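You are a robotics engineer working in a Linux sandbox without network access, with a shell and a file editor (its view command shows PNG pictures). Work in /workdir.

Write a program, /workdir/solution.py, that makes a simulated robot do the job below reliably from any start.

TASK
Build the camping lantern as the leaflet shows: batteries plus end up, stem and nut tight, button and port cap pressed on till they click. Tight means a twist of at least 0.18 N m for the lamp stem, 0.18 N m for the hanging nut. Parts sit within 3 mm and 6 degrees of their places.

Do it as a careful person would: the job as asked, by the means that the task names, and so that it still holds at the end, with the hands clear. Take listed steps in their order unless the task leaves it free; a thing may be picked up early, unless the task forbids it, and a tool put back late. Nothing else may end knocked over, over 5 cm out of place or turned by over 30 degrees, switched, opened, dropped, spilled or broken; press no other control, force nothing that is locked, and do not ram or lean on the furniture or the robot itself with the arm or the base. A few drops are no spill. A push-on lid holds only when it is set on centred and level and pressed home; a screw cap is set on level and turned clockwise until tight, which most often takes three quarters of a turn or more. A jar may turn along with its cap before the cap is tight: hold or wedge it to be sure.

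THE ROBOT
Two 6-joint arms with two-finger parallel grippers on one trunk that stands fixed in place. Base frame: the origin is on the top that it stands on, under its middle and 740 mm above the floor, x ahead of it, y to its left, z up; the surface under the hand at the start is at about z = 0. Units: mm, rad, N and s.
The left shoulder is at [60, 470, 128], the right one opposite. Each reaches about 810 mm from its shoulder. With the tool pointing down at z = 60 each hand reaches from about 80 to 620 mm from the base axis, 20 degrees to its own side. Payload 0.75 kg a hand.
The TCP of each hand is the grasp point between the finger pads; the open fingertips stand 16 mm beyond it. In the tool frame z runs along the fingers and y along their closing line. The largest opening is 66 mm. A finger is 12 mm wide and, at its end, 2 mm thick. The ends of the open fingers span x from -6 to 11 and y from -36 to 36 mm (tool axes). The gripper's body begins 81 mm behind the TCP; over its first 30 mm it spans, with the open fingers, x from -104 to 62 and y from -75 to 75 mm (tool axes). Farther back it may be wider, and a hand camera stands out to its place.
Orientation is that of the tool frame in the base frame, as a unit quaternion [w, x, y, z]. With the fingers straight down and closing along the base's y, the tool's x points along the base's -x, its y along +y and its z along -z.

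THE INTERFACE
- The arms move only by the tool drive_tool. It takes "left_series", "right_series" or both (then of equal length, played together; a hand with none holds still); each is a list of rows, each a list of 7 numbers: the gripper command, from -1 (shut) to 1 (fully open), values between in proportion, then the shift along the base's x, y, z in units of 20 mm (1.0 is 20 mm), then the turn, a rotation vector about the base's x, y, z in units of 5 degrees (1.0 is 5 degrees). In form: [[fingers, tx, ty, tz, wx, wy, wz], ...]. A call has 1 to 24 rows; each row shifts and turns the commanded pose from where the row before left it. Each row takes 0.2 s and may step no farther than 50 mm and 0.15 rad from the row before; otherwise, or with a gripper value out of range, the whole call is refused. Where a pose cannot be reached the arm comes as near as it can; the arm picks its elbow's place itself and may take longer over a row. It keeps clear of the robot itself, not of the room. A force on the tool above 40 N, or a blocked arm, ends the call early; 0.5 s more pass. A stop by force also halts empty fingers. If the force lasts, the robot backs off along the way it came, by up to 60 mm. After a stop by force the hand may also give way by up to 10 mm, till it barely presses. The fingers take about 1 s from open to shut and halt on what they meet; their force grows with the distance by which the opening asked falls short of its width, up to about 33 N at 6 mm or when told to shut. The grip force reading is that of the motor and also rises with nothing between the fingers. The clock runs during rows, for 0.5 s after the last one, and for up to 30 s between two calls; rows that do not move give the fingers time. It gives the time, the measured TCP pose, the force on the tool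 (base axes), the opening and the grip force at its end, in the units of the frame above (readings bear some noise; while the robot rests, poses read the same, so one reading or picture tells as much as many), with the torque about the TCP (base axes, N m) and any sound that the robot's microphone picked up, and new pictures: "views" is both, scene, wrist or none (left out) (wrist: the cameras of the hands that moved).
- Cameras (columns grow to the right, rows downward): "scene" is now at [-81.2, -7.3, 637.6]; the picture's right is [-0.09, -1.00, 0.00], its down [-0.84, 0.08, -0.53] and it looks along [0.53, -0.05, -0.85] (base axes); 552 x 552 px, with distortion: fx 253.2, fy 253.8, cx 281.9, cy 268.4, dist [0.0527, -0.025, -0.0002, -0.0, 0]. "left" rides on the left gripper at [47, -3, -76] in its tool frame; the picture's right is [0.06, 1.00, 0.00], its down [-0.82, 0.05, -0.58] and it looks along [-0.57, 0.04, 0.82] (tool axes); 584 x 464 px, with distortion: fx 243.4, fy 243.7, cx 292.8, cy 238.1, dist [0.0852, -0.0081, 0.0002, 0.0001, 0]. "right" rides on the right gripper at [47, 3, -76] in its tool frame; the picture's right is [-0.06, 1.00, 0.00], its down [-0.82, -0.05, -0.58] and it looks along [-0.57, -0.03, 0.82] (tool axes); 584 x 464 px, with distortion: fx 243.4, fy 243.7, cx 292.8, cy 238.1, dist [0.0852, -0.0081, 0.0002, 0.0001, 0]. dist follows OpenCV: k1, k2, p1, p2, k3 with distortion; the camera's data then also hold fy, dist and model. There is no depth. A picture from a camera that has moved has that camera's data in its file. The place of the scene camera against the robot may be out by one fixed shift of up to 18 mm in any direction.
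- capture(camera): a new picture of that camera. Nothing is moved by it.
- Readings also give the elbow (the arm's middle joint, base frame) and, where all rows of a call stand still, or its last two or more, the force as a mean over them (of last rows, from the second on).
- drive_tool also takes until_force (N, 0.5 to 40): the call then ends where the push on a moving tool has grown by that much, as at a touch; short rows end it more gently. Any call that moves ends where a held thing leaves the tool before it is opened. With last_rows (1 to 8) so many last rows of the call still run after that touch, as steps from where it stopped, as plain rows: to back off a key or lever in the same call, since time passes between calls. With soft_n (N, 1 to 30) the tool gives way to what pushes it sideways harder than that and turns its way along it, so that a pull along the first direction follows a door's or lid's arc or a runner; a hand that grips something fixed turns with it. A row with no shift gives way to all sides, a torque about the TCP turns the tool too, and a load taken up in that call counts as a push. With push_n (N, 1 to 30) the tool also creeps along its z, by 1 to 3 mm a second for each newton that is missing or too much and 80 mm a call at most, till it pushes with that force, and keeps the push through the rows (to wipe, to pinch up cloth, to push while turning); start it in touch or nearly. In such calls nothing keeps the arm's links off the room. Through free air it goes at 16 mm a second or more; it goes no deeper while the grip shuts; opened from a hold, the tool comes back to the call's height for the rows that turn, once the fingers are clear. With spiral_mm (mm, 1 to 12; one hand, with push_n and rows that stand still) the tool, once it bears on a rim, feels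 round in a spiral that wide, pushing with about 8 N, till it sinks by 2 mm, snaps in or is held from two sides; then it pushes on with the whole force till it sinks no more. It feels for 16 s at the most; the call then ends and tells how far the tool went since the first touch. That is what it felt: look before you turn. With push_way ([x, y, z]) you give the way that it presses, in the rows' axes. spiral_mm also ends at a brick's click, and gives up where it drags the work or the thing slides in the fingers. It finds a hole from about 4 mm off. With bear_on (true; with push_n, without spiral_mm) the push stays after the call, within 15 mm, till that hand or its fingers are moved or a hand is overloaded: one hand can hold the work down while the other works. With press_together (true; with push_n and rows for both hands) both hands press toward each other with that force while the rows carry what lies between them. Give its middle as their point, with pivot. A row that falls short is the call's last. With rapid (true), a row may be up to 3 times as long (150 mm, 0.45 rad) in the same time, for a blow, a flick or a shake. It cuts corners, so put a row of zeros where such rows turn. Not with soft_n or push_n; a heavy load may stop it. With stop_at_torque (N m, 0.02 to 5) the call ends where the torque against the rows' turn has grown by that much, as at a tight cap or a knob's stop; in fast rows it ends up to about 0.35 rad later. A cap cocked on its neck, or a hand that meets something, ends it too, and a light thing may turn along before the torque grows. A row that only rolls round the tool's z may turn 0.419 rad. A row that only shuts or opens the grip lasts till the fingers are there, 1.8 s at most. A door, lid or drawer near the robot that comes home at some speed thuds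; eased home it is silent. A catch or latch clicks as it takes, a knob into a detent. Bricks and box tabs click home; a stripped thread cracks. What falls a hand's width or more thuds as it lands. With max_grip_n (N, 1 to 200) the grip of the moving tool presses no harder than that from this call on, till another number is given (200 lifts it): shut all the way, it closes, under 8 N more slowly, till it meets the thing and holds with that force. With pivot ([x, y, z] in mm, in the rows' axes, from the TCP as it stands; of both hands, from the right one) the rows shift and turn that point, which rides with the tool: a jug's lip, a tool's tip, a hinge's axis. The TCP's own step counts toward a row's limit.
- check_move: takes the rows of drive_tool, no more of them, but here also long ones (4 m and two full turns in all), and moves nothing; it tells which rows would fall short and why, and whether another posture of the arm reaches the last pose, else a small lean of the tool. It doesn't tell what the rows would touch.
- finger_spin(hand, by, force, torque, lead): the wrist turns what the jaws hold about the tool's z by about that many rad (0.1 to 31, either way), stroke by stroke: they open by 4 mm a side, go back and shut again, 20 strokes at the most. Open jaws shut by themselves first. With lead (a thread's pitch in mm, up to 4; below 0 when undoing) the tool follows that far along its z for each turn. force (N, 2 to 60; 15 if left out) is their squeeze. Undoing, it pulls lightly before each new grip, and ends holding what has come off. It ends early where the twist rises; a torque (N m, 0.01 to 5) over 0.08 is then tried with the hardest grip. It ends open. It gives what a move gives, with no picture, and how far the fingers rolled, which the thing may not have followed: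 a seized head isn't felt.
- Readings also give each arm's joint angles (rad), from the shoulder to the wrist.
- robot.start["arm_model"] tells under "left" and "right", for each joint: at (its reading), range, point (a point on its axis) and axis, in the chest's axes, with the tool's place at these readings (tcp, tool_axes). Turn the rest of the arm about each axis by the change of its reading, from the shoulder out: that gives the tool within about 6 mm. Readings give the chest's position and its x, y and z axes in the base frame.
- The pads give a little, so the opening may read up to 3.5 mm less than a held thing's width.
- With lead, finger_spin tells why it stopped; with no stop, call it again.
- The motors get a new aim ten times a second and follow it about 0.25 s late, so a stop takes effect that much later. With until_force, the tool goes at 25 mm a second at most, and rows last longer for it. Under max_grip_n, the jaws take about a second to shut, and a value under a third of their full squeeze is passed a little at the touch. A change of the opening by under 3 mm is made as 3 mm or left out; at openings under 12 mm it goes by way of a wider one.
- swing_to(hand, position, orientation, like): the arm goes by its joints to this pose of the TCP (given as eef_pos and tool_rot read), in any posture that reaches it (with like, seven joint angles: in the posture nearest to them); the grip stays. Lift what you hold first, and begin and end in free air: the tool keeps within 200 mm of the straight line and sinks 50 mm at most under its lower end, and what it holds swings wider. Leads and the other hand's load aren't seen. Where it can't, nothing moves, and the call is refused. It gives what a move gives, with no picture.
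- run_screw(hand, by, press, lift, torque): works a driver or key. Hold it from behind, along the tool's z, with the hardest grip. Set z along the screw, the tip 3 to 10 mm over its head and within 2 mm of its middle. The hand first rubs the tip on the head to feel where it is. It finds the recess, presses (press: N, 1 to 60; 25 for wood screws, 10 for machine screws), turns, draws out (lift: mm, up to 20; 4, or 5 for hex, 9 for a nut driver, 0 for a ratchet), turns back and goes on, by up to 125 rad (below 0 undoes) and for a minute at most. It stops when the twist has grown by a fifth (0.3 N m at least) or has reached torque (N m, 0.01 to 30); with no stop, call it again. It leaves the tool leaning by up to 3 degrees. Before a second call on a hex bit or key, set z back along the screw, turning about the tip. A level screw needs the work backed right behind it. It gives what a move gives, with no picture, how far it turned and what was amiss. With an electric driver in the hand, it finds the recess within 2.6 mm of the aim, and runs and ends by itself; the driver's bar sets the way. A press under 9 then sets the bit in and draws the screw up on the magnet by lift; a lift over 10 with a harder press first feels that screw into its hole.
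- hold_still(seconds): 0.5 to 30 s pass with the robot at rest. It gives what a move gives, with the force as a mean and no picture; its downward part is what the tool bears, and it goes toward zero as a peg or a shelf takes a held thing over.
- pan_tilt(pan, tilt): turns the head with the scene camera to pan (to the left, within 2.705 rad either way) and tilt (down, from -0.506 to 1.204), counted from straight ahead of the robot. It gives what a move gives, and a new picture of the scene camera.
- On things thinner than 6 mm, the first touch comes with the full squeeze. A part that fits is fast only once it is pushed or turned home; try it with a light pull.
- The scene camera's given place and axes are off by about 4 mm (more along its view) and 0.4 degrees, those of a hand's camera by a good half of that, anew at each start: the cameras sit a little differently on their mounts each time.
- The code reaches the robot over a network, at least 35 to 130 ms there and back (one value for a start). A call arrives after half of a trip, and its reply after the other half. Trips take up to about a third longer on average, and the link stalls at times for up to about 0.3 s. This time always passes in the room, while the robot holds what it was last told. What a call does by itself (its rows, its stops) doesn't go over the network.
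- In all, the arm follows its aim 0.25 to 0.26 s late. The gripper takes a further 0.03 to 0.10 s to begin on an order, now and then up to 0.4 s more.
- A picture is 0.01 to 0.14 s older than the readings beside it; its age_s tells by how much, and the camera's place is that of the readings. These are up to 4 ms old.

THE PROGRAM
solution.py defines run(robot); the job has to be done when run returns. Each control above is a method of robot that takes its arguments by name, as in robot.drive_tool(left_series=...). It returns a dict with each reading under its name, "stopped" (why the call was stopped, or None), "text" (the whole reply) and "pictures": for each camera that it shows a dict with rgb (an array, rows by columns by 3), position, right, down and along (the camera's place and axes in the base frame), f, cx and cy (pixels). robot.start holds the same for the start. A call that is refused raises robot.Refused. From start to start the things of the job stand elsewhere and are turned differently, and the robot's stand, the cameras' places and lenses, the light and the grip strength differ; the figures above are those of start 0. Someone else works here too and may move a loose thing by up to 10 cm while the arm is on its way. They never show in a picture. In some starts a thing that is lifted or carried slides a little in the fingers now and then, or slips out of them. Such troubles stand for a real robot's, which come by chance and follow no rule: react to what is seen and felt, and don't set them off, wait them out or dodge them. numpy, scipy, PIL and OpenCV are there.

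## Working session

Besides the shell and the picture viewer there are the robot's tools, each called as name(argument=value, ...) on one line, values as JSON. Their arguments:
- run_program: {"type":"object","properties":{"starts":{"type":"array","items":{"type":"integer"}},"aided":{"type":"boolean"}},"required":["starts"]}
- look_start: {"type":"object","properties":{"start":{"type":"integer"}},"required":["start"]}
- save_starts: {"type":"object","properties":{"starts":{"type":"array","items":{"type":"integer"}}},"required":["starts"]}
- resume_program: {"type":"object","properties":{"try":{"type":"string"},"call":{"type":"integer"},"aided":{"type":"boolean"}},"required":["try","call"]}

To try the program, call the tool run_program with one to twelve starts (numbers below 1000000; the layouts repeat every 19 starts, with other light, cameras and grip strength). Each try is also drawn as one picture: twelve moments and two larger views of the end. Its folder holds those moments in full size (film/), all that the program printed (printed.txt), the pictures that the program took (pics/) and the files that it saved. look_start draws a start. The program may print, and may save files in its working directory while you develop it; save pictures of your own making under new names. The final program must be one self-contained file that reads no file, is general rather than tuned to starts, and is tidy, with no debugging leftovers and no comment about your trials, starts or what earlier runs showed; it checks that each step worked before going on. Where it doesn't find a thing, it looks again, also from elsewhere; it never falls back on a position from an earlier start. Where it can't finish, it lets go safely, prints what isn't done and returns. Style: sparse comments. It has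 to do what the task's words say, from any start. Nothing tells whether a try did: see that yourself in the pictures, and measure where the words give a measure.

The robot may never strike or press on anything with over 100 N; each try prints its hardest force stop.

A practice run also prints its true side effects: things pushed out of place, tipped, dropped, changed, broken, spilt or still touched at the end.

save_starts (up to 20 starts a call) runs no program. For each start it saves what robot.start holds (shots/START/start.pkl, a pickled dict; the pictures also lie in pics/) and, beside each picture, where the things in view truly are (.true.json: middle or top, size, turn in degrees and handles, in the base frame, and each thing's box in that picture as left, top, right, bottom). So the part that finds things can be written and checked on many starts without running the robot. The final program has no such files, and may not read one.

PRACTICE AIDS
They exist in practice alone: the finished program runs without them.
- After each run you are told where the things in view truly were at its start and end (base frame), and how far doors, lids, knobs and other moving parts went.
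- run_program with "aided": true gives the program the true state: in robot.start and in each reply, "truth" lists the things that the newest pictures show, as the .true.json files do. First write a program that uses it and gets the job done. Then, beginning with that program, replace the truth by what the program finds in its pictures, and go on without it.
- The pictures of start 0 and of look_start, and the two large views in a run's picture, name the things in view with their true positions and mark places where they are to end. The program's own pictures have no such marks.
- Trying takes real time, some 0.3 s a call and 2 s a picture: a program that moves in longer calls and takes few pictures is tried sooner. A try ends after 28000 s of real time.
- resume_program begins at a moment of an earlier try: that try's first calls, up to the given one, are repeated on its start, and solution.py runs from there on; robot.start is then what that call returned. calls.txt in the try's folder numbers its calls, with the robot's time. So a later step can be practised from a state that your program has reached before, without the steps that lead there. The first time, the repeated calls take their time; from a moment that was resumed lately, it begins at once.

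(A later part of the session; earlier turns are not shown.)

```bash
cd /workdir; ls; wc -l src/*.py; cat solution.py
```

```text
build.py
dev
pics
runs
shots
solution.py
src
start0
v
  119 src/a_geom.py
  177 src/b_shapes.py
  145 src/c_vision.py
  337 src/d_world.py
  320 src/e_arm.py
  146 src/f_job.py
  252 src/g_skills.py
  353 src/h_build.py
   18 src/i_run.py
 1867 total
import sys; sys.path.insert(0,'/workdir/dev')
from devjob import *
import re
ST=int(re.search(r'start(\d+)',os.getcwd())[1])
DROPS={104:['button','battery','rod'],105:['cap','battery','diffuser'],106:['battery','globe','nut'],107:['button','battery','stem','rod']}.get(ST,[])
_fetch=Dev.fetch
def fetch(j,t):
    _fetch(j,t)
    if t.kind in DROPS:
        DROPS.remove(t.kind); arm=t.parent; log(j.robot.n,'TEST DROP',t.kind,loud=True)
        if t.kind!='battery': arm.shift(Z*40); arm.shift(30*level(arm.q[0]+2.2))
        w,arm.jaws=arm.held_width,min((arm.width+5)/33-1,1); arm.shift(Z*15+20*level(arm.q[0]+2.2)*(t.kind!='battery')); arm.set_jaws(66); arm.shift(Z*20); arm.held_width=0; raise Trouble('test drop')
Dev.fetch=fetch
def main(j):
    lantern.Builder=lambda robot:j
    lantern.run(j.robot); log('END',j.robot.n,loud=True)
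def run(robot): guarded(main,robot)
```

```bash
cd /workdir; cat src/a_geom.py src/b_shapes.py
```

```text
"""Builds the camping lantern with two arms, guided by the scene and hand cameras.

One Kalman filter holds the errors of the arms and cameras and the pose of every part; each picture
refines it by fitting the parts' outlines. Lengths are in mm, angles in rad.
"""
import contextlib
import copy
import itertools

import cv2
import numpy as np
from numpy.linalg import inv, norm
from scipy.spatial import ConvexHull
from scipy.spatial.transform import Rotation

X, Y, Z = np.eye(3)
PI = np.pi
DEG = PI / 180


class Trouble(Exception):
    """A step cannot be done as things stand."""


# ---------------------------------------------------------------- geometry

def rot(w):
    return cv2.Rodrigues(np.asarray(w, float))[0]


def rotvec(R):
    return Rotation.from_matrix(R).as_rotvec()


def frame(p=(0, 0, 0), R=np.eye(3)):
    T = np.eye(4)
    T[:3, :3], T[:3, 3] = R, p
    return T


def upright(x, y, z=0, yaw=0):
    return frame((x, y, z), rot(Z * yaw))


def shifted(T, d):
    return frame(T[:3, 3] + d, T[:3, :3])


def nudge(d):
    return frame(d[:3], rot(d[3:]))


def carry(T, points):
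    return np.asarray(points, float) @ T[:3, :3].T + T[:3, 3]


def adjoint(T):
    R = T[:3, :3]
    return np.block([[R, np.cross(T[:3, 3], R.T).T], [np.zeros((3, 3)), R]])


def unit(v):
    return v / (norm(v, axis=-1, keepdims=True) + 1e-9)


def bearing(v):
    return np.arctan2(v[1], v[0])


def level(angle):
    return np.stack([np.cos(angle), np.sin(angle), 0 * angle], -1)


def wrap(angle):
    return (angle + PI) % (2 * PI) - PI


def lean(T):
    return np.arccos(np.clip(T[2, 2], -1, 1))


def heading(azimuth, pitch=0):
    """Tool axes: fingers down, camera looking towards azimuth, fingers swung that way by pitch."""
    return rot(Z * azimuth) @ rot(-Y * pitch) @ np.diag([-1.0, 1, -1])


# ---------------------------------------------------------------- kinematics

FLANGE = np.array([[0, 0, 1.0], [0, 1, 0], [-1, 0, 0]])
UPPER_ARM, CRANK, FOREARM, HAND = 305.94, 0.1974, 300, 200
JOINT_MIN = np.array([-3.0, -1.75, 0.46, -2.6, 0.2, -2.95])
JOINT_MAX = np.array([3.0, 1.18, 2.8, 2.6, 2.1, 2.95])


def forward(shoulder, q):
    """The tool frame, and the axis and a point of each joint."""
    waist = rot(Z * q[0])
    elbow = shoulder + waist @ rot(Y * (q[1] + CRANK)) @ Z * UPPER_ARM
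    fore = waist @ rot(Y * (q[1] + q[2] - PI / 2))
    wrist = elbow + fore[:, 0] * FOREARM
    bent = fore @ rot(X * q[3]) @ rot(Y * q[4])
    tool = frame(wrist + HAND * bent[:, 0], bent @ rot(X * q[5]) @ FLANGE)
    axes = np.array([Z, waist[:, 1], waist[:, 1], fore[:, 0], bent[:, 1], bent[:, 0]])
    return tool, axes, np.array([shoulder, shoulder, elbow, wrist, wrist, wrist])


def inverse(shoulder, T, strict=True):
    """Joint angles for a tool frame; if strict, None outside the comfortable range."""
    w = T[:3, 3] - HAND * T[:3, 2] - shoulder
    d = norm(w)
    rise = np.arccos(np.clip((UPPER_ARM ** 2 + d * d - FOREARM ** 2) / (2 * UPPER_ARM * d), -1, 1))
    bend = np.arccos(np.clip((UPPER_ARM ** 2 + FOREARM ** 2 - d * d) / (2 * UPPER_ARM * FOREARM), -1, 1))
    q = [bearing(w), np.arccos(w[2] / d) - rise - CRANK, PI - bend + CRANK]
    L = (rot(Z * q[0]) @ rot(Y * (q[1] + q[2] - PI / 2))).T @ T[:3, :3] @ FLANGE.T
    q = np.array(q + [np.arctan2(L[1, 0], -L[2, 0]), np.arccos(np.clip(L[0, 0], -1, 1)),
                      np.arctan2(L[0, 1], L[0, 2])])
    return None if strict and ((q < JOINT_MIN) | (q > JOINT_MAX)).any() else q


# ---------------------------------------------------------------- shapes

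def circle(r, z, x=0, y=0, n=None):
    """Points and tangents of a level circle; with a negative radius it runs clockwise."""
    n = n or max(48, int(2 * PI * abs(r)))
    a = np.arange(n) * 2 * PI / n
    return level(a) * r + (x, y, z), level(a + PI / 2)


def segment(a, b):
    a, b = np.array(a, float), np.array(b, float)
    f = np.arange(1.5, norm(b - a) - 1)[:, None]
    return a + f * unit(b - a), unit(b - a) + 0 * f


def corners(box):
    return np.array(list(itertools.product(*np.reshape(box, (3, 2)))), float)


def box_edges(box):
    return [segment(a, b) for a, b in itertools.combinations(corners(box), 2) if (a != b).sum() == 1]


def turned(*profile, x=0, y=0):
    """The cones (x, y, r0, z0, r1, z1) of a solid of revolution given by points (r, z)."""
    return [(x, y, *a, *b) for a, b in zip(profile, profile[1:]) if b[1] > a[1]]


def grid(xs, ys, zs):
    return np.stack(np.meshgrid(xs, ys, zs, indexing='ij'), -1).reshape(-1, 3).astype(float)


def box_gap(points, boxes):
    points = points[:, None]
    return norm(np.maximum(boxes[..., 0] - points, points - boxes[..., 1]).clip(0), axis=2).min(initial=60)


def box_cloud(boxes):
    return np.vstack([grid(*[np.linspace(a, b, int(2 + (b - a) / 15)) for a, b in box]) for box in boxes])


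class Shape:
    """Solids, the sharp edges that a camera sees on them, and points of known colour."""

    def __init__(self, cones=(), boxes=(), edges=(), skin=(), belly=()):
        self.cones = np.array(cones, float).reshape(-1, 6)
        self.boxes = np.array(boxes, float).reshape(-1, 3, 2)
        self.edge, self.tangent = map(np.vstack, zip(*edges))
        self.skin = dict(skin)
        self.belly = belly  # radius, height and half-axis of the outer and inner bulge of a glass
        cloud = [circle(np.interp(z, (z0, z1), (r0, r1)), z, x, y, int(4 + max(r0, r1) / 2))[0]
                 for x, y, r0, z0, r1, z1 in self.cones for z in np.linspace(z0, z1, int(2 + (z1 - z0) / 15))]
        self.cloud = np.vstack(cloud + [box_cloud([box]) for box in self.boxes])
        self.middle = (self.cloud.min(0) + self.cloud.max(0)) / 2
        self.span = norm(self.cloud - self.middle, axis=1).max()
        self.radius, self.height = self.cones[:, [2, 4]].max(initial=0), self.cloud[:, 2].max()

    def outline(self, eye, step):
        """Points and tangents of the edges and of the silhouette, about step apart."""
        keep = np.diff(np.arange(len(self.edge) + 1) // max(step, 1)) > 0
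        points, tangents = [self.edge[keep]], [self.tangent[keep]]
        for x, y, r0, z0, r1, z1 in self.cones:
            slope, d = (r1 - r0) / (z1 - z0), eye - (x, y, z0)
            c = (r0 + slope * d[2]) / (norm(d[:2]) + 1e-6)
            n = int((z1 - z0) * norm(d[:2]) / norm(d) / step + 0.5)
            if abs(c) < 0.95 and n and not (self.belly and slope):
                for side in (1, -1):
                    out, h = level(bearing(d) + side * np.arccos(c)), (np.arange(n)[:, None] + 0.5) / n * (z1 - z0)
                    points.append((x, y, z0) + out * (r0 + slope * h) + Z * h)
                    tangents.append(side * unit(out * slope + Z) + 0 * h)
        for r, z, half in self.belly[int(norm(eye) > 400):]:
            d = (eye - Z * z) / (r, r, half)
            across = unit(np.cross(d, Z + 1e-3 * X))
            axes = np.array([across, np.cross(unit(d), across), unit(d)]) * (r, r, half)
            p, t = circle(np.sqrt(max(1 - 1 / (d @ d), 0)), 1 / norm(d), n=int(2 * PI * r / step))
            keep = abs(p @ axes[:, 2]) < 0.6 * half
            points.append(p[keep] @ axes + Z * z)
            tangents.append(unit(t[keep] @ axes))
        return np.vstack(points), np.vstack(tangents)

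    def hides(self, points, eye, margin):
        """Which points the solids, grown by margin, hide from the eye."""
        hidden = np.zeros(len(points), bool)
        p, d = points[:, None], (eye - points)[:, None] + 1e-6
        if len(self.boxes):
            a, b = (self.boxes[..., 0] - margin - p) / d, (self.boxes[..., 1] + margin - p) / d
            hidden |= (np.minimum(a, b).max(2).clip(0) < np.maximum(a, b).min(2).clip(max=1)).any(1)
        if len(self.cones):
            x, y, r0, z0, r1, z1 = self.cones.T
            a, b = (z0 - margin - p[..., 2]) / d[..., 2], (z1 + margin - p[..., 2]) / d[..., 2]
            first, last = np.minimum(a, b).clip(0), np.maximum(a, b).clip(max=1)
            slope = (r1 - r0) / (z1 - z0)
            u, v, r, dr = p[..., 0] - x, p[..., 1] - y, r0 + margin + slope * (p[..., 2] - z0), slope * d[..., 2]
            A = d[..., 0] ** 2 + d[..., 1] ** 2 - dr ** 2
            B = u * d[..., 0] + v * d[..., 1] - r * dr
            s = np.array([first, last, np.clip(-B / A, first, last)])
            hidden |= ((first < last) & ((A * s * s + 2 * B * s + u * u + v * v - r * r).min(0) < 0)).any(1)
        return hidden


def hoops(*circles):
    return np.vstack([circle(r, z, n=16)[0] for r, z in circles])


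def cylinder(r, h, colour):
    return Shape(turned((r, 0), (r, h)), edges=[circle(r, 0), circle(r, h)],
                 skin={colour: hoops((r, 0.3 * h), (r, 0.7 * h), (0.5 * r, h))})


DECK = 40
WELLS = 29 * level(np.arange(4) * PI / 2)[:, :2]
ROD_HOLES = 54.2 * level(np.arange(4) * PI / 2 + PI / 4)[:, :2]
PINS = {'button': (-18.5, -84.6), 'cap': (18.5, -84.6)}
SOCKETS = [(-56 - 42.7 * i, 0) for i in range(4)]
RACK_BOARD = (-204.5, 25, -25, 25, 0, 8)
LEAFLET = (0, 2, -211, 211, 0, 300)


def base_shape():
    rim, tangent = circle(63.8, DECK)
    free = (abs(rim[:, 0]) > 38) | (rim[:, 1] > 0)
    console = [(-37, -53), (-37, -103), (37, -103), (37, -53)]
    edges = [(rim[free], tangent[free]), (rim[free] - Z * (DECK - 0.5), tangent[free])]
    edges += [segment((*a, z), (*b, z)) for a, b in zip(console, console[1:]) for z in (0.5, DECK)]
    edges += [segment((*a, 0.5), (*a, DECK)) for a in console[1:3]]
    edges += [circle(13.4, DECK, *w) for w in WELLS] + [circle(3.3, DECK, *h) for h in ROD_HOLES]
    top = np.vstack([hoops((46, DECK), (60, DECK), (63.8, 20)), grid((-30, -8, 8, 30), (-66, -76, -97), [DECK])])
    return Shape(turned((63.8, 0.5), (63.8, DECK)) + turned((4, DECK), (4, 100)), [(-37, 37, -103, -50, 0.5, DECK)],
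                 edges, {'green': top})


def rack_shape(filled=()):
    """The rack, with the stem and rods that stand at the filled places."""
    cones = [(x, y, 10, 8, 10, 35) for x, y in SOCKETS] + [(x, y, 3, 35, 3, 168) for x, y in filled if x]
    skin = {'brown': grid(np.linspace(-198, 18, 12), (-17, 17), [8]), 'wood': grid((-228, -216, 40), (-15, 0, 15), [0])}
    if (0, 0) in filled:
        cones += turned((12.5, 8), (12.5, 88), (3, 88), (3, 144))
        skin['white'] = hoops((12.5, 20), (12.5, 45), (12.5, 70))
    return Shape(cones, [RACK_BOARD], box_edges(RACK_BOARD) + [circle(10, 35, *s) for s in SOCKETS], skin)


SHAPES = {
    'leaflet': Shape(boxes=[LEAFLET], edges=[segment((0, y, 0), (0, y, 150)) for y in (-211, 211)]
                     + [segment((0, -211, 0), (0, 211, 0))],
                     skin={'grey': grid([0], np.linspace(-200, 200, 20), [10]),
                           'wood': grid([0], (-240, -225, 225, 240), np.linspace(5, 45, 5))}),
    'base': base_shape(),
    'hood': Shape(turned((64, 0), (64, 14), (22, 26), (22, 40)),
                  edges=[circle(64, 0), circle(64, 14), circle(22, 40), circle(4.5, 40)],
                  skin={'green': hoops((58, 16), (40, 21), (12, 40))}),
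    'cover': Shape(turned((47.9, 0), (47.9, 27), (24.8, 27), (24.8, 45)),
                   edges=[circle(47.9, 0), circle(47.9, 27), circle(24.8, 45), circle(4.4, 45)],
                   skin={'green': hoops((48, 12), (40, 27), (15, 45))}),
    'reflector': Shape(turned((24, 0), (24, 6), (44.8, 6), (44.8, 9.2), (14.6, 9.2), (14.6, 23.4)),
                       edges=[circle(44.8, 9.2), circle(14.6, 23.4), circle(3.4, 23.4)],
                       skin={'grey': hoops((39, 9.2), (28, 9.2))}),
    'rack': rack_shape(),
    'stem': Shape(turned((12.5, 0), (12.5, 79.6), (2.8, 79.6), (2.8, 136)), edges=[circle(12.5, 79.6), circle(2.8, 136)],
                  skin={'white': hoops((12.5, 30), (12.5, 50), (12.5, 70), (8, 79.6))}),
    'rod': Shape(turned((2.9, 0), (2.9, 160)), edges=[circle(2.9, 0), circle(2.9, 160)]),
    'diffuser': Shape(turned((18, 0), (18, 73.5)), edges=[circle(18, 0), circle(18, 73.5), circle(14, 73.5)],
                      skin={'white': hoops((18, 20), (18, 45), (18, 65), (16, 73.5))}),
    'battery': Shape(turned((13, 0), (13, 48)), edges=[circle(13, 0), circle(13, 48)],
                     skin={'blue': hoops((13, 16), (13, 28), (13, 38.8)), 'grey': hoops((8, 48), (13, 9.2))}),
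    'seal': Shape(turned((30.2, 0), (30.2, 7.6)), edges=[circle(30.2, 0), circle(30.2, 7.6), circle(25.5, 7.6)],
                  skin={'red': hoops((27.8, 7.6), (30.2, 4))}),
    'button': cylinder(12.5, 15.5, 'yellow'),
    'nut': Shape(turned((9.2, 0), (9.2, 5.7), (16.4, 5.7), (16.4, 18.4), (12, 18.4), (12, 21.3)),
                 edges=[circle(9.2, 0), circle(16.4, 5.7), circle(16.4, 18.4), circle(12, 21.3)],
                 skin={'black': hoops((16.4, 9), (16.4, 15), (13, 5.7), (14, 18.4)), 'yellow': hoops((9.2, 2), (6.5, 0))}),
    'cap': cylinder(9, 13.5, 'black'),
    'globe': Shape(turned((28, 0), (28, 14), (39, 29), (44.5, 50), (39, 71), (28, 86), (28, 100)),
                   edges=[circle(28.1, 100), circle(-25, 100)], belly=[(43.7, 50, 41), (40.6, 50, 39)],
                   skin={'pale': hoops((36, 50), (30, 40), (30, 60))}),
}
```

```bash
cd /workdir; cat src/c_vision.py src/d_world.py
```

```text
# ---------------------------------------------------------------- pictures

def ramp(value, zero, one):
    return np.clip((value - zero) / (one - zero), 0, 1)


class View:
    """A picture with the camera that took it. Colours are judged against the wood of the table."""

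    def __init__(self, picture, camera):
        self.camera, self.signed = camera, False
        self.f = np.array([picture['f'], picture.get('fy', picture['f'])])
        self.centre = np.array([picture['cx'], picture['cy']])
        self.dist = np.array(picture.get('dist', np.zeros(5)), float)
        self.rgb = cv2.GaussianBlur(picture['rgb'].astype(np.float32), (0, 0), 0.6)
        self.usable = np.zeros(self.rgb.shape[:2], np.uint8)
        self.usable[3:-3, 3:-3] = 1
        light = np.log(self.rgb + 8)
        warmth, tint = light[..., 0] - light[..., 2], light[..., 0] - light[..., 1]
        wood = (abs(warmth - 0.55) < 0.2) & (abs(tint - 0.22) < 0.1) & (self.rgb[..., 0] > 80)
        if wood.mean() > 0.04:
            camera.wood = np.median(self.rgb[wood], 0)
        r, g, b = cv2.split(self.rgb * (WOOD / camera.wood).astype(np.float32))
        self.feature = cv2.merge([(r + g + b) / 3, 1.3 * (r - g), 1.3 * ((r + g) / 2 - b)])
        self.slope = [cv2.Sobel(self.feature, -1, 1 - i, i) / 8 for i in (0, 1)]
        blue, green = np.log((b + 8) / (r + 8)), np.log((g + 8) / (r + 8))
        bright = np.maximum(np.maximum(r, g), b)
        lit = ramp(bright, 25, 45)
        plain = lit * ramp(green, 0.2, 0.1) * ramp(blue, 0.35, 0.2)
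        self.colour = {
            'green': lit * ramp(green, 0.1, 0.3) * ramp(green - blue, 0.1, 0.3),
            'blue': lit * ramp(blue, 0.2, 0.5) * ramp(blue - green, 0.05, 0.2),
            'red': lit * ramp(green, -0.4, -0.6),
            'yellow': ramp(bright, 50, 80) * ramp(green - blue, 0.7, 1.0),
            'brown': lit * ramp(blue, -0.72, -0.88) * ramp(green, -0.75, -0.6),
            'wood': lit * ramp(abs(blue + 0.58), 0.25, 0.15) * ramp(abs(green + 0.22), 0.15, 0.08),
            'black': ramp(bright, 100, 60) * ramp(green, 0.3, 0.15),
            'grey': plain * ramp(blue, -0.35, -0.2),
            'white': plain * ramp(blue, -0.48, -0.36) * ramp(bright, 70, 110)}
        wood = self.colour['wood'] * ramp(blue, -0.42, -0.52) + 1e-4
        usual = cv2.blur(wood * blue.clip(-0.75, -0.5), (121, 121)) / cv2.blur(wood, (121, 121))
        self.colour['pale'] = plain * ramp(blue - usual, 0.04, 0.12) * ramp(blue, -0.1, -0.25)
        self.haze = np.log((np.minimum(np.minimum(r, g), b) + 20) / (bright + 20))

    def glassy(self):
        """The same view, in which edges are those of the haze that glass lays over what is behind it."""
        view = copy.copy(self)
        view.feature, view.signed = cv2.merge([300 * self.haze] * 3), True
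        view.slope = [cv2.Sobel(view.feature, -1, 1 - i, i) / 8 for i in (0, 1)]
        return view

    def pixels(self, local):
        p = local[..., :2] / np.maximum(local[..., 2:], 1)
        rr = np.minimum((p * p).sum(-1, keepdims=True), 3)
        k1, k2, p1, p2, k3 = self.dist
        p = p * (1 + rr * (k1 + rr * (k2 + rr * k3))) + 2 * p[..., :1] * p[..., 1:] * (p1, p2) \
            + (rr + 2 * p * p) * (p2, p1)
        return p * self.f + self.centre

    def project(self, points):
        return self.pixels(carry(inv(self.camera.pose()), points))

    def on_plane(self, uv, z):
        """Where the rays through these pixels reach height z; nan if they don't."""
        K = np.array([[self.f[0], 0, self.centre[0]], [0, self.f[1], self.centre[1]], [0, 0, 1]])
        p = cv2.undistortPoints(np.array(uv, float).reshape(-1, 1, 2), K, self.dist)[:, 0]
        T = self.camera.pose()
        d = np.c_[p, np.ones(len(p))] @ T[:3, :3].T
        s = (z - T[2, 3]) / d[:, 2:]
        return T[:3, 3] + d * np.where(s > 0, s, np.nan)

    def sample(self, image, uv):
        uv = np.atleast_2d(uv).astype(np.float32)
        uv = uv if uv.ndim == 3 else uv[None]
        return cv2.remap(image, uv[..., 0], uv[..., 1], cv2.INTER_LINEAR, borderMode=cv2.BORDER_CONSTANT)

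    def shows(self, points):
        local = carry(inv(self.camera.pose()), points)
        u, v = self.pixels(local).round().astype(int).clip(0, np.array(self.usable.shape[::-1]) - 1).T
        return (local[:, 2] > 15) & (norm(local[:, :2], axis=1) < 1.6 * local[:, 2]) & (self.usable[v, u] > 0)

    def cover(self, points, grow, mask=None):
        """Rule out the part of the picture within the hull of these points."""
        local = carry(inv(self.camera.pose()), points)
        local = local[local[:, 2] > 5]
        if len(local) > 2:
            hull = cv2.convexHull(self.pixels(local).clip(-3000, 3000).round().astype(np.int32))
            mask = self.usable if mask is None else mask
            cv2.fillConvexPoly(mask, hull, 0)
            cv2.polylines(mask, [hull], True, 0, 2 * grow + 1)

    def trace(self, points, tangents):
        """Pixels and pixel normals of a curve."""
        uv = self.project(points)
        d = unit(self.project(points + 0.1 * tangents) - uv)
        return uv, np.c_[d[:, 1], -d[:, 0]]

    def motion(self, points, normals):
        """How far each point's pixel moves along its normal for a twist of the points."""
        T = self.camera.pose()
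        local = carry(inv(T), points)
        uv = self.pixels(local)
        d = np.array([((self.pixels(local + 0.01 * a) - uv) * normals).sum(1) for a in T[:3, :3]]).T / 0.01
        return np.c_[d, np.cross(points, d)]

    def contrast(self, step):
        return step[..., 0] if self.signed else norm(step, axis=2)

    def edges(self, uv, normals, reach, from_dark=False):
        """The best edge within reach along each normal, and a weight for it."""
        offsets = np.arange(-reach - 1.5, reach + 1.6, 0.5)
        line = uv[:, None] + normals[:, None] * offsets[:, None]
        along = normals[:, None, ::-1] * (1.2, -1.2)
        f = sum(self.sample(self.feature, line + k * along) for k in (-1, 0, 1)) / 3
        step = (f[:, 4:] - f[:, :-4]) / 2
        g = step[..., 0] * (f[:, :-4, 0] < 80) if from_dark else self.contrast(step)
        mid, offsets = g[:, 1:-1].clip(0), offsets[3:-3]
        merit = (mid >= g[:, :-2]) * (mid > g[:, 2:]) * mid / (mid + 15) * np.exp(-0.8 * (offsets / reach) ** 2)
        i, j = np.arange(len(uv)), merit.argmax(1)
        a, b, c = g[i, j], g[i, j + 1], g[i, j + 2]
        found = offsets[j] + 0.25 * np.clip((a - c) / np.minimum(a - 2 * b + c, -1e-6), -1, 1)
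        return uv + normals * found[:, None], (merit.max(1) > 0) * b * b / (b * b + 36)

    def match(self, uv, normals, skin, reach, stride):
        """The shift of an outline and its coloured points that suits the picture best, and its score."""
        best = np.zeros(2)
        uv, normals = uv[::1 + len(uv) // 120], normals[::1 + len(uv) // 120, None]
        for reach, stride in ((reach, stride), (stride, 0.5)):
            steps = np.arange(-(reach // stride), reach // stride + 1) * stride
            shifts = best + grid(steps, steps, [0])[:, :2]
            gu, gv = (self.sample(s, uv[:, None] + shifts) for s in self.slope)
            across = self.contrast(gu * normals[..., :1] + gv * normals[..., 1:])
            along = abs(self.contrast(gu * normals[..., 1:] - gv * normals[..., :1]))
            sharp = np.maximum(across - along, 0)
            score = (sharp / (sharp + 5)).mean(0)
            if skin:
                colours = np.vstack([self.sample(self.colour[name], p[:, None] + shifts) for name, p in skin.items()])
                score += (colours.mean(0) - score) * min(len(colours) / 30, 0.5)
            best = shifts[score.argmax()]
        return best, score.max()


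WOOD = np.array([165.0, 131, 88])


# ---------------------------------------------------------------- estimation

JOSTLE = np.array([1, 1, 0, 0, 0, DEG])


class Filter:
    """Mean and covariance of all the small corrections."""

    def __init__(self):
        self.x, self.P = np.zeros(0), np.zeros((0, 0))

    def add(self, sigma):
        index = len(self.x) + np.arange(len(sigma))
        self.x, self.P = np.pad(self.x, (0, len(sigma))), np.pad(self.P, (0, len(sigma)))
        self.reset(index, sigma)
        return index

    def reset(self, index, sigma):
        self.x[index] = self.P[index] = self.P[:, index] = 0
        self.loosen(index, sigma)

    def loosen(self, index, sigma):
        self.P[index, index] += np.square(sigma)

    def fade(self, index, sigma, keep):
        self.x[index] *= keep
        self.P[index] *= keep
        self.P[:, index] *= keep
        self.loosen(index, sigma * np.sqrt(1 - keep ** 2))

    def observe(self, H, miss, sigma):
        gain = self.P @ H / (H @ self.P @ H + sigma ** 2)
        self.x, self.P = self.x + gain * miss, self.P - np.outer(gain, H @ self.P)


class Node:
    """A frame that rides on a parent frame (or stands in the room), with an estimated correction."""

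    def __init__(self, state, parent=None, local=np.eye(4), sigma=np.zeros(6)):
        self.state, self.index = state, state.add(sigma)
        self.put(parent, local, sigma)

    def put(self, parent, local, sigma, pivot=None):
        """Start afresh; sigma is along and about the parent's axes through the pivot."""
        self.parent, self.local = parent, local
        self.pivot = frame(local[:3, 3] if pivot is None else pivot)
        self.state.reset(self.index, sigma)

    def pass_to(self, parent, sigma, pivot=None):
        """Ride on another parent from now on, keeping what is known of the pose."""
        above, G = (parent.pose(), self.gain() - parent.gain()) if parent else (np.eye(4), self.gain())
        self.parent, self.local = parent, inv(above) @ self.pose()
        self.pivot = frame(self.local[:3, 3] if pivot is None else pivot)
        J = np.eye(len(self.state.x))
        J[self.index] = inv(adjoint(above @ self.pivot)) @ G
        self.state.x[self.index], self.state.P = 0, J @ self.state.P @ J.T
        self.state.loosen(self.index, sigma)

    def pin(self, point, other, axis, value, sigma):
        """Learn how far along an axis of the other frame (or of the room) a point of this one lies."""
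        T, G = (other.pose(), self.gain() - other.gain()) if other else (np.eye(4), self.gain())
        p, a = carry(self.pose(), point), T[:3, :3] @ axis
        self.state.observe(np.r_[a, np.cross(p, a)] @ G, value - a @ (p - T[:3, 3]), sigma)

    def doubt(self, other):
        """The level direction in which the origin's place on another frame is least sure, and by how much."""
        H = np.c_[[X, Y], np.cross(self.at, [X, Y])] @ (self.gain() - other.gain())
        variances, axes = np.linalg.eigh(H @ self.state.P @ H.T)
        return np.r_[axes[:, 1], 0], np.sqrt(variances[1])

    def relative(self):
        return self.pivot @ nudge(self.state.x[self.index]) @ shifted(self.local, -self.pivot[:3, 3])

    def pose(self):
        return self.parent.pose() @ self.relative() if self.parent else self.relative()

    def gain(self):
        """The twist of this frame for a change of each state."""
        G = self.parent.gain() if self.parent else np.zeros((6, len(self.state.x)))
        pivot = shifted(self.pivot, self.state.x[self.index[:3]])
        G[:, self.index] += adjoint(self.parent.pose() @ pivot if self.parent else pivot)
        return G

    @property
    def at(self):
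        return self.pose()[:3, 3]


class Camera(Node):
    wood = WOOD


class Thing(Node):
    def __init__(self, state, kind):
        super().__init__(state)
        self.kind, self.shape, self.rest = kind, SHAPES[kind], np.eye(4)
        self.found = self.fitted = self.tumbled = False

    @property
    def known(self):
        return self.found and getattr(self.parent, 'known', True)

    @property
    def lies(self):
        return bool(lean(self.pose()) > 50 * DEG)

    @property
    def yaw(self):
        return bearing(self.pose()[:3, 2 if self.lies else 0])

    @property
    def middle(self):
        return carry(self.pose(), self.shape.middle)

    def swap_ends(self):
        self.put(None, self.pose() @ frame(Z * self.shape.height, rot(X * PI)), 3 * JOSTLE, self.middle)


def camera_frame(picture):
    u, _, vt = np.linalg.svd(np.array([picture['right'], picture['down'], picture['along']], float).T)
    return frame(picture['position'], u @ vt)


class World:
    """The things on the table, and how pictures tell where they are."""

    def __init__(self):
        self.state = Filter()
        self.things = []

    def add(self, kind):
        self.things.append(Thing(self.state, kind))
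        return self.things[-1]

    def visible(self, view, thing, T, local):
        """Which of the thing's own points the view shows when the thing is at T."""
        points, eye = carry(T, local), view.camera.at
        keep = view.shows(points) & (bool(thing.shape.belly) | ~thing.shape.hides(local, carry(inv(T), eye), -0.3))
        middle = carry(T, thing.shape.middle)
        for other in self.things:
            if other.known and other is not thing and (other.fitted or not other.shape.belly) and keep.any():
                d = other.middle - eye
                aside = norm(d - unit(middle - eye) * np.clip(d @ unit(middle - eye), 0, norm(middle - eye)))
                if aside < other.shape.span + thing.shape.span:
                    back = inv(other.pose())
                    keep &= ~other.shape.hides(carry(back, points), carry(back, eye), -0.3)
        return keep

    def outline(self, view, thing, T):
        eye = carry(inv(T), view.camera.at)
        spacing = np.clip(thing.shape.span / 8, 1, 4 * norm(eye - thing.shape.middle) / view.f[0])
        points, tangents = thing.shape.outline(eye, spacing)
        keep = self.visible(view, thing, T, points)
        return points[keep], tangents[keep]

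    def skin(self, view, thing, T):
        seen = {name: p[self.visible(view, thing, T, p)] for name, p in thing.shape.skin.items()}
        return {name: view.project(carry(T, p)) for name, p in seen.items() if len(p)}

    def align(self, view, uv, normals, covariance, skin, reach):
        """The outline, shifted and scaled within what is in doubt so that it suits the picture best."""
        centre = uv.mean(0)
        swell = ((uv - centre) * normals).sum(1)
        doubt = min(2 * np.sqrt(swell @ covariance @ swell) / (swell @ swell), 0.08)
        n = min(int(doubt * abs(swell).mean() / 1.2), 3)
        tries = [centre + (uv - centre) * (1 + doubt * i / max(n, 1)) for i in range(-n, n + 1)]
        found = [view.match(p, normals, skin, reach, 1 + (reach > 12) + (reach > 45)) for p in tries]
        best = np.argmax([score for _, score in found])
        return tries[best] + found[best][0]

    def fit(self, view, thing, within=90):
        """Refine the estimate by the thing's outline. Returns how much of it is seen, False, or None if out of sight."""
        state, start = self.state, self.state.x.copy()
        view = view.glassy() if thing.shape.belly else view
        G = thing.gain() - view.camera.gain()
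        S = G @ state.P @ G.T
        for turn, reach in enumerate((5, 4, 3, 2.5, 2)):
            T = thing.pose()
            if turn in (0, 2):
                local, tangents = self.outline(view, thing, T)
                if len(local) < 14:
                    state.x = start
                    return None
            uv, normals = view.trace(carry(T, local), tangents @ T[:3, :3].T)
            if turn == 0:
                J = view.motion(carry(T, local), normals)
                doubt = 3 * np.sqrt(((J @ S) * J).sum(1).max())
                if doubt > 4:
                    uv = self.align(view, uv, normals, J @ S @ J.T, self.skin(view, thing, T), min(doubt, within))
                reach = np.clip(doubt, 2.5, reach)
            target, weight = view.edges(uv, normals, reach)
            for _ in range(2):
                points = carry(thing.pose(), local)
                miss = ((target - view.project(points)) * normals).sum(1)
                spread = ((target - uv) * normals).sum(1) if turn == 0 else miss
                J = view.motion(points, normals)
                Jw = J.T * weight / (1 + (spread / (0.3 * reach)) ** 2) / 1.2 ** 2
                blend = inv(np.eye(6) + Jw @ J @ S)
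                pull = blend @ Jw @ (miss + J @ G @ (state.x - start))
                state.x = start + state.P @ G.T @ pull
        thing.support = np.mean(weight * (abs(miss) < 1.2))
        skin = self.skin(view, thing, thing.pose())
        colours = np.concatenate([view.sample(view.colour[name], p)[0] for name, p in skin.items()] + [[1]])
        thing.colour, thing.surprise = colours.mean(), pull @ S @ pull
        faint = 0.55 if thing.shape.belly else 1
        if thing.support < 0.45 * faint or thing.colour < 0.4 * faint or thing.surprise > 40:
            state.x = start
            return False
        PG = state.P @ G.T
        state.P = state.P - PG @ blend @ Jw @ J @ PG.T
        state.P = (state.P + state.P.T) / 2
        return thing.support

    def wrong_way_round(self, view, thing):
        """Whether the mark of a thing's foot (a battery's band, a cap's hole) shows at its top; None if unclear."""
        def mean(image, points):
            points = points[self.visible(view, thing, thing.pose(), points)]
            return view.sample(image, view.project(carry(thing.pose(), points))).mean() if len(points) > 3 else np.nan
        if thing.kind == 'battery':
            difference = mean(view.colour['blue'], hoops((13, 9.2))) - mean(view.colour['blue'], hoops((13, 38.8)))
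            return difference > 0 if abs(difference) > 0.25 else None
        if thing.kind not in PINS:
            return False
        facing = thing.pose()[:3, 2] @ unit(view.camera.at - thing.middle)
        inner, outer = (mean(view.rgb, hoops((r, thing.shape.height * (facing > 0)))) for r in (1.5, 6.7))
        return (inner < 0.72 * outer) == (facing > 0) if abs(facing) > 0.4 else None

    def unexplained(self, view, thing):
        """The part of the picture that no other thing accounts for."""
        free = view.usable.copy()
        for other in self.things:
            if other.known and other is not thing and not other.shape.belly:
                view.cover(carry(other.pose(), other.shape.cloud), 1, free)
        return free

    def prospects(self, view, thing, rest):
        """Places on the table where the thing's colour shows."""
        colour, patch = next(iter(thing.shape.skin.items()))
        free = self.unexplained(view, thing)
        spots = TABLE + Z * carry(rest, patch)[:, 2].mean()
        uv, shown = view.project(spots), view.shows(spots.reshape(-1, 3)).reshape(spots.shape[:2])
        amount, wood = (view.sample(view.colour[name] * free, uv) * shown for name in (colour, 'wood'))
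        if thing.kind == 'leaflet':
            amount = cv2.blur(amount * np.roll(wood, 4, 0), (106, 15))
            for side in (-70, 70):
                amount *= np.roll(cv2.blur(wood, (20, 10)), (-6, side), (0, 1))
        else:
            size = np.clip(thing.shape.span * 0.75, 6, 45) / 4
            amount = cv2.GaussianBlur(amount, (0, 0), size) - cv2.GaussianBlur(amount, (0, 0), 2.5 * size)
            table = cv2.convexHull(cv2.findNonZero((cv2.blur(wood, (9, 9)) > 0.5 * wood.max() - 0.01).astype(np.uint8)))
            amount *= cv2.fillConvexPoly(np.zeros_like(amount), table, 1)
        peak = (amount == cv2.dilate(amount, np.ones((7, 7)))) & (amount > 0.02)
        return spots[peak][np.argsort(-amount[peak])]

    def rate(self, view, thing, T, within=30):
        """How well the thing near T suits the picture, and the pose that suits best."""
        view = view.glassy() if thing.shape.belly else view
        local, tangents = self.outline(view, thing, T)
        skin = self.skin(view, thing, T)
        colour, patch = next(iter(thing.shape.skin.items()))
        facing = (~thing.shape.hides(patch, carry(inv(T), view.camera.at), -0.3)).sum()
        if len(local) < 14 or len(skin.get(colour, ())) <= 0.45 * facing or view.shows(carry(T, thing.shape.cloud)).mean() < 0.4:
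            return 0, T
        middle = carry(T, [patch.mean(0)])
        reach = 2 + min((6 + 0.3 * thing.shape.span) * view.f[0] / norm(middle - view.camera.at), within)
        shift, score = view.match(*view.trace(carry(T, local), tangents @ T[:3, :3].T), skin, reach, max(1, reach // 10))
        if thing.kind != 'leaflet':
            hull = cv2.convexHull(view.project(carry(T, thing.shape.cloud)).astype(np.float32))[:, 0] + shift
            around = hull + 4 * unit(hull - hull.mean(0))
            score -= 0.5 * view.sample(view.colour[colour], around).mean()
        moved = view.on_plane(view.project(middle) + shift, middle[0, 2]) - middle
        return (score, shifted(T, moved[0])) if np.isfinite(moved).all() else (0, T)

    def search(self, view, thing, groups, near, within):
        """Look for the thing on the table, resting in one of the given groups of ways."""
        patch, rated = next(iter(thing.shape.skin.values())).mean(0), []
        for rests in groups:
            spots = [near] * (within < 100) + [p for p in self.prospects(view, thing, rests[0]) if norm((p - near)[:2]) < within]
            poses = [shifted(rest, (spot - carry(rest, patch)) * (1, 1, 0))
                     for spot in spots[:5 if len(rests) > 1 else 12] for rest in rests]
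            rated += sorted([self.rate(view, thing, T) for T in poses], key=lambda r: -r[0])[:6 if len(rests) > 1 else 3]
        return self.choose(view, thing, rated, len(groups[-1]) > 1)

    def search_rod(self, view, rod, near):
        """A fallen rod shows as a streak that is greyer than both its sides."""
        best, chosen, steps, free = 0.4, None, np.arange(-300, 300, 2), self.unexplained(view, rod)
        for yaw in np.arange(0, 180, 3) * DEG:
            spots = carry(upright(*near[:2], 3, yaw), grid(steps, steps, [0])).reshape(len(steps), -1, 3)
            uv = view.project(spots)
            haze = view.sample(view.haze, uv)
            ridge = ramp(haze - cv2.dilate(haze, np.uint8([[1, 0, 0, 0, 0, 0, 0, 0, 1]])), 0.08, 0.22)
            on_table = cv2.blur(view.sample(view.colour['wood'] * (view.haze < -0.4) * (view.feature[..., 0] > 70), uv), (31, 31))
            streak = cv2.blur(ridge * view.sample(free, uv) * (on_table > 0.35), (2, 80), borderType=cv2.BORDER_CONSTANT)
            if streak.max() > best:
                best, chosen = streak.max(), frame(spots[streak == streak.max()][0], rot(Z * yaw) @ rot(Y * PI / 2))
        if chosen is not None:
            rod.put(None, chosen @ frame(-80 * Z), np.array([4, 4, 2, 0.02, 0.02, 0.04]), chosen[:3, 3])
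            rod.found = bool(self.fit(view, rod, within=3))
        rod.score = best
        return rod.found

    def choose(self, view, thing, rated, turns):
        """Put the thing at the best of these rated poses, if the picture bears it out."""
        state, best = self.state, 0
        chosen = *_, x, P = thing.parent, thing.local, thing.pivot, state.x, state.P
        for score, T in rated:
            if score > 0.37:
                state.x, state.P = x.copy(), P.copy()
                thing.put(None, T, np.array([30, 30, 0, 0, 0, 0.2 * turns]), carry(T, thing.shape.middle))
                support = self.fit(view, thing, within=3)
                if support and (score := max(score, self.rate(view, thing, thing.pose(), 0)[0])) > 0.4:
                    if (merit := score + 0.5 * support * turns) > best:
                        best, chosen = merit, (None, thing.local, thing.pivot, state.x, state.P)
        thing.parent, thing.local, thing.pivot, state.x, state.P = chosen
        thing.found |= best > 0
        thing.score = best
        return best > 0


TABLE = grid(np.arange(-140, 760, 4), np.arange(-680, 680, 4), [0]).reshape(-1, 340, 3)


def standing(kind):
    """The ways in which a thing of this kind can stand on the table."""
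    if kind == 'leaflet':
        return [frame(R=rot(Z * yaw * DEG) @ rot(Y * 35 * DEG)) for yaw in range(-24, 25, 2)]
    return [upright(0, 0, 0, yaw * DEG)
            for yaw in range(0, 360, {'base': 15, 'rack': 5}.get(kind, 360))]


def lying(kind):
    shape = SHAPES[kind]
    tilts = (68, 90, 112) if shape.belly else (90,)
    return [frame(Z * shape.radius, rot(Z * yaw * DEG) @ rot(Y * tilt * DEG)) @ frame(-Z * shape.height / 2)
            for yaw in range(0, 360, 20) for tilt in tilts]
```

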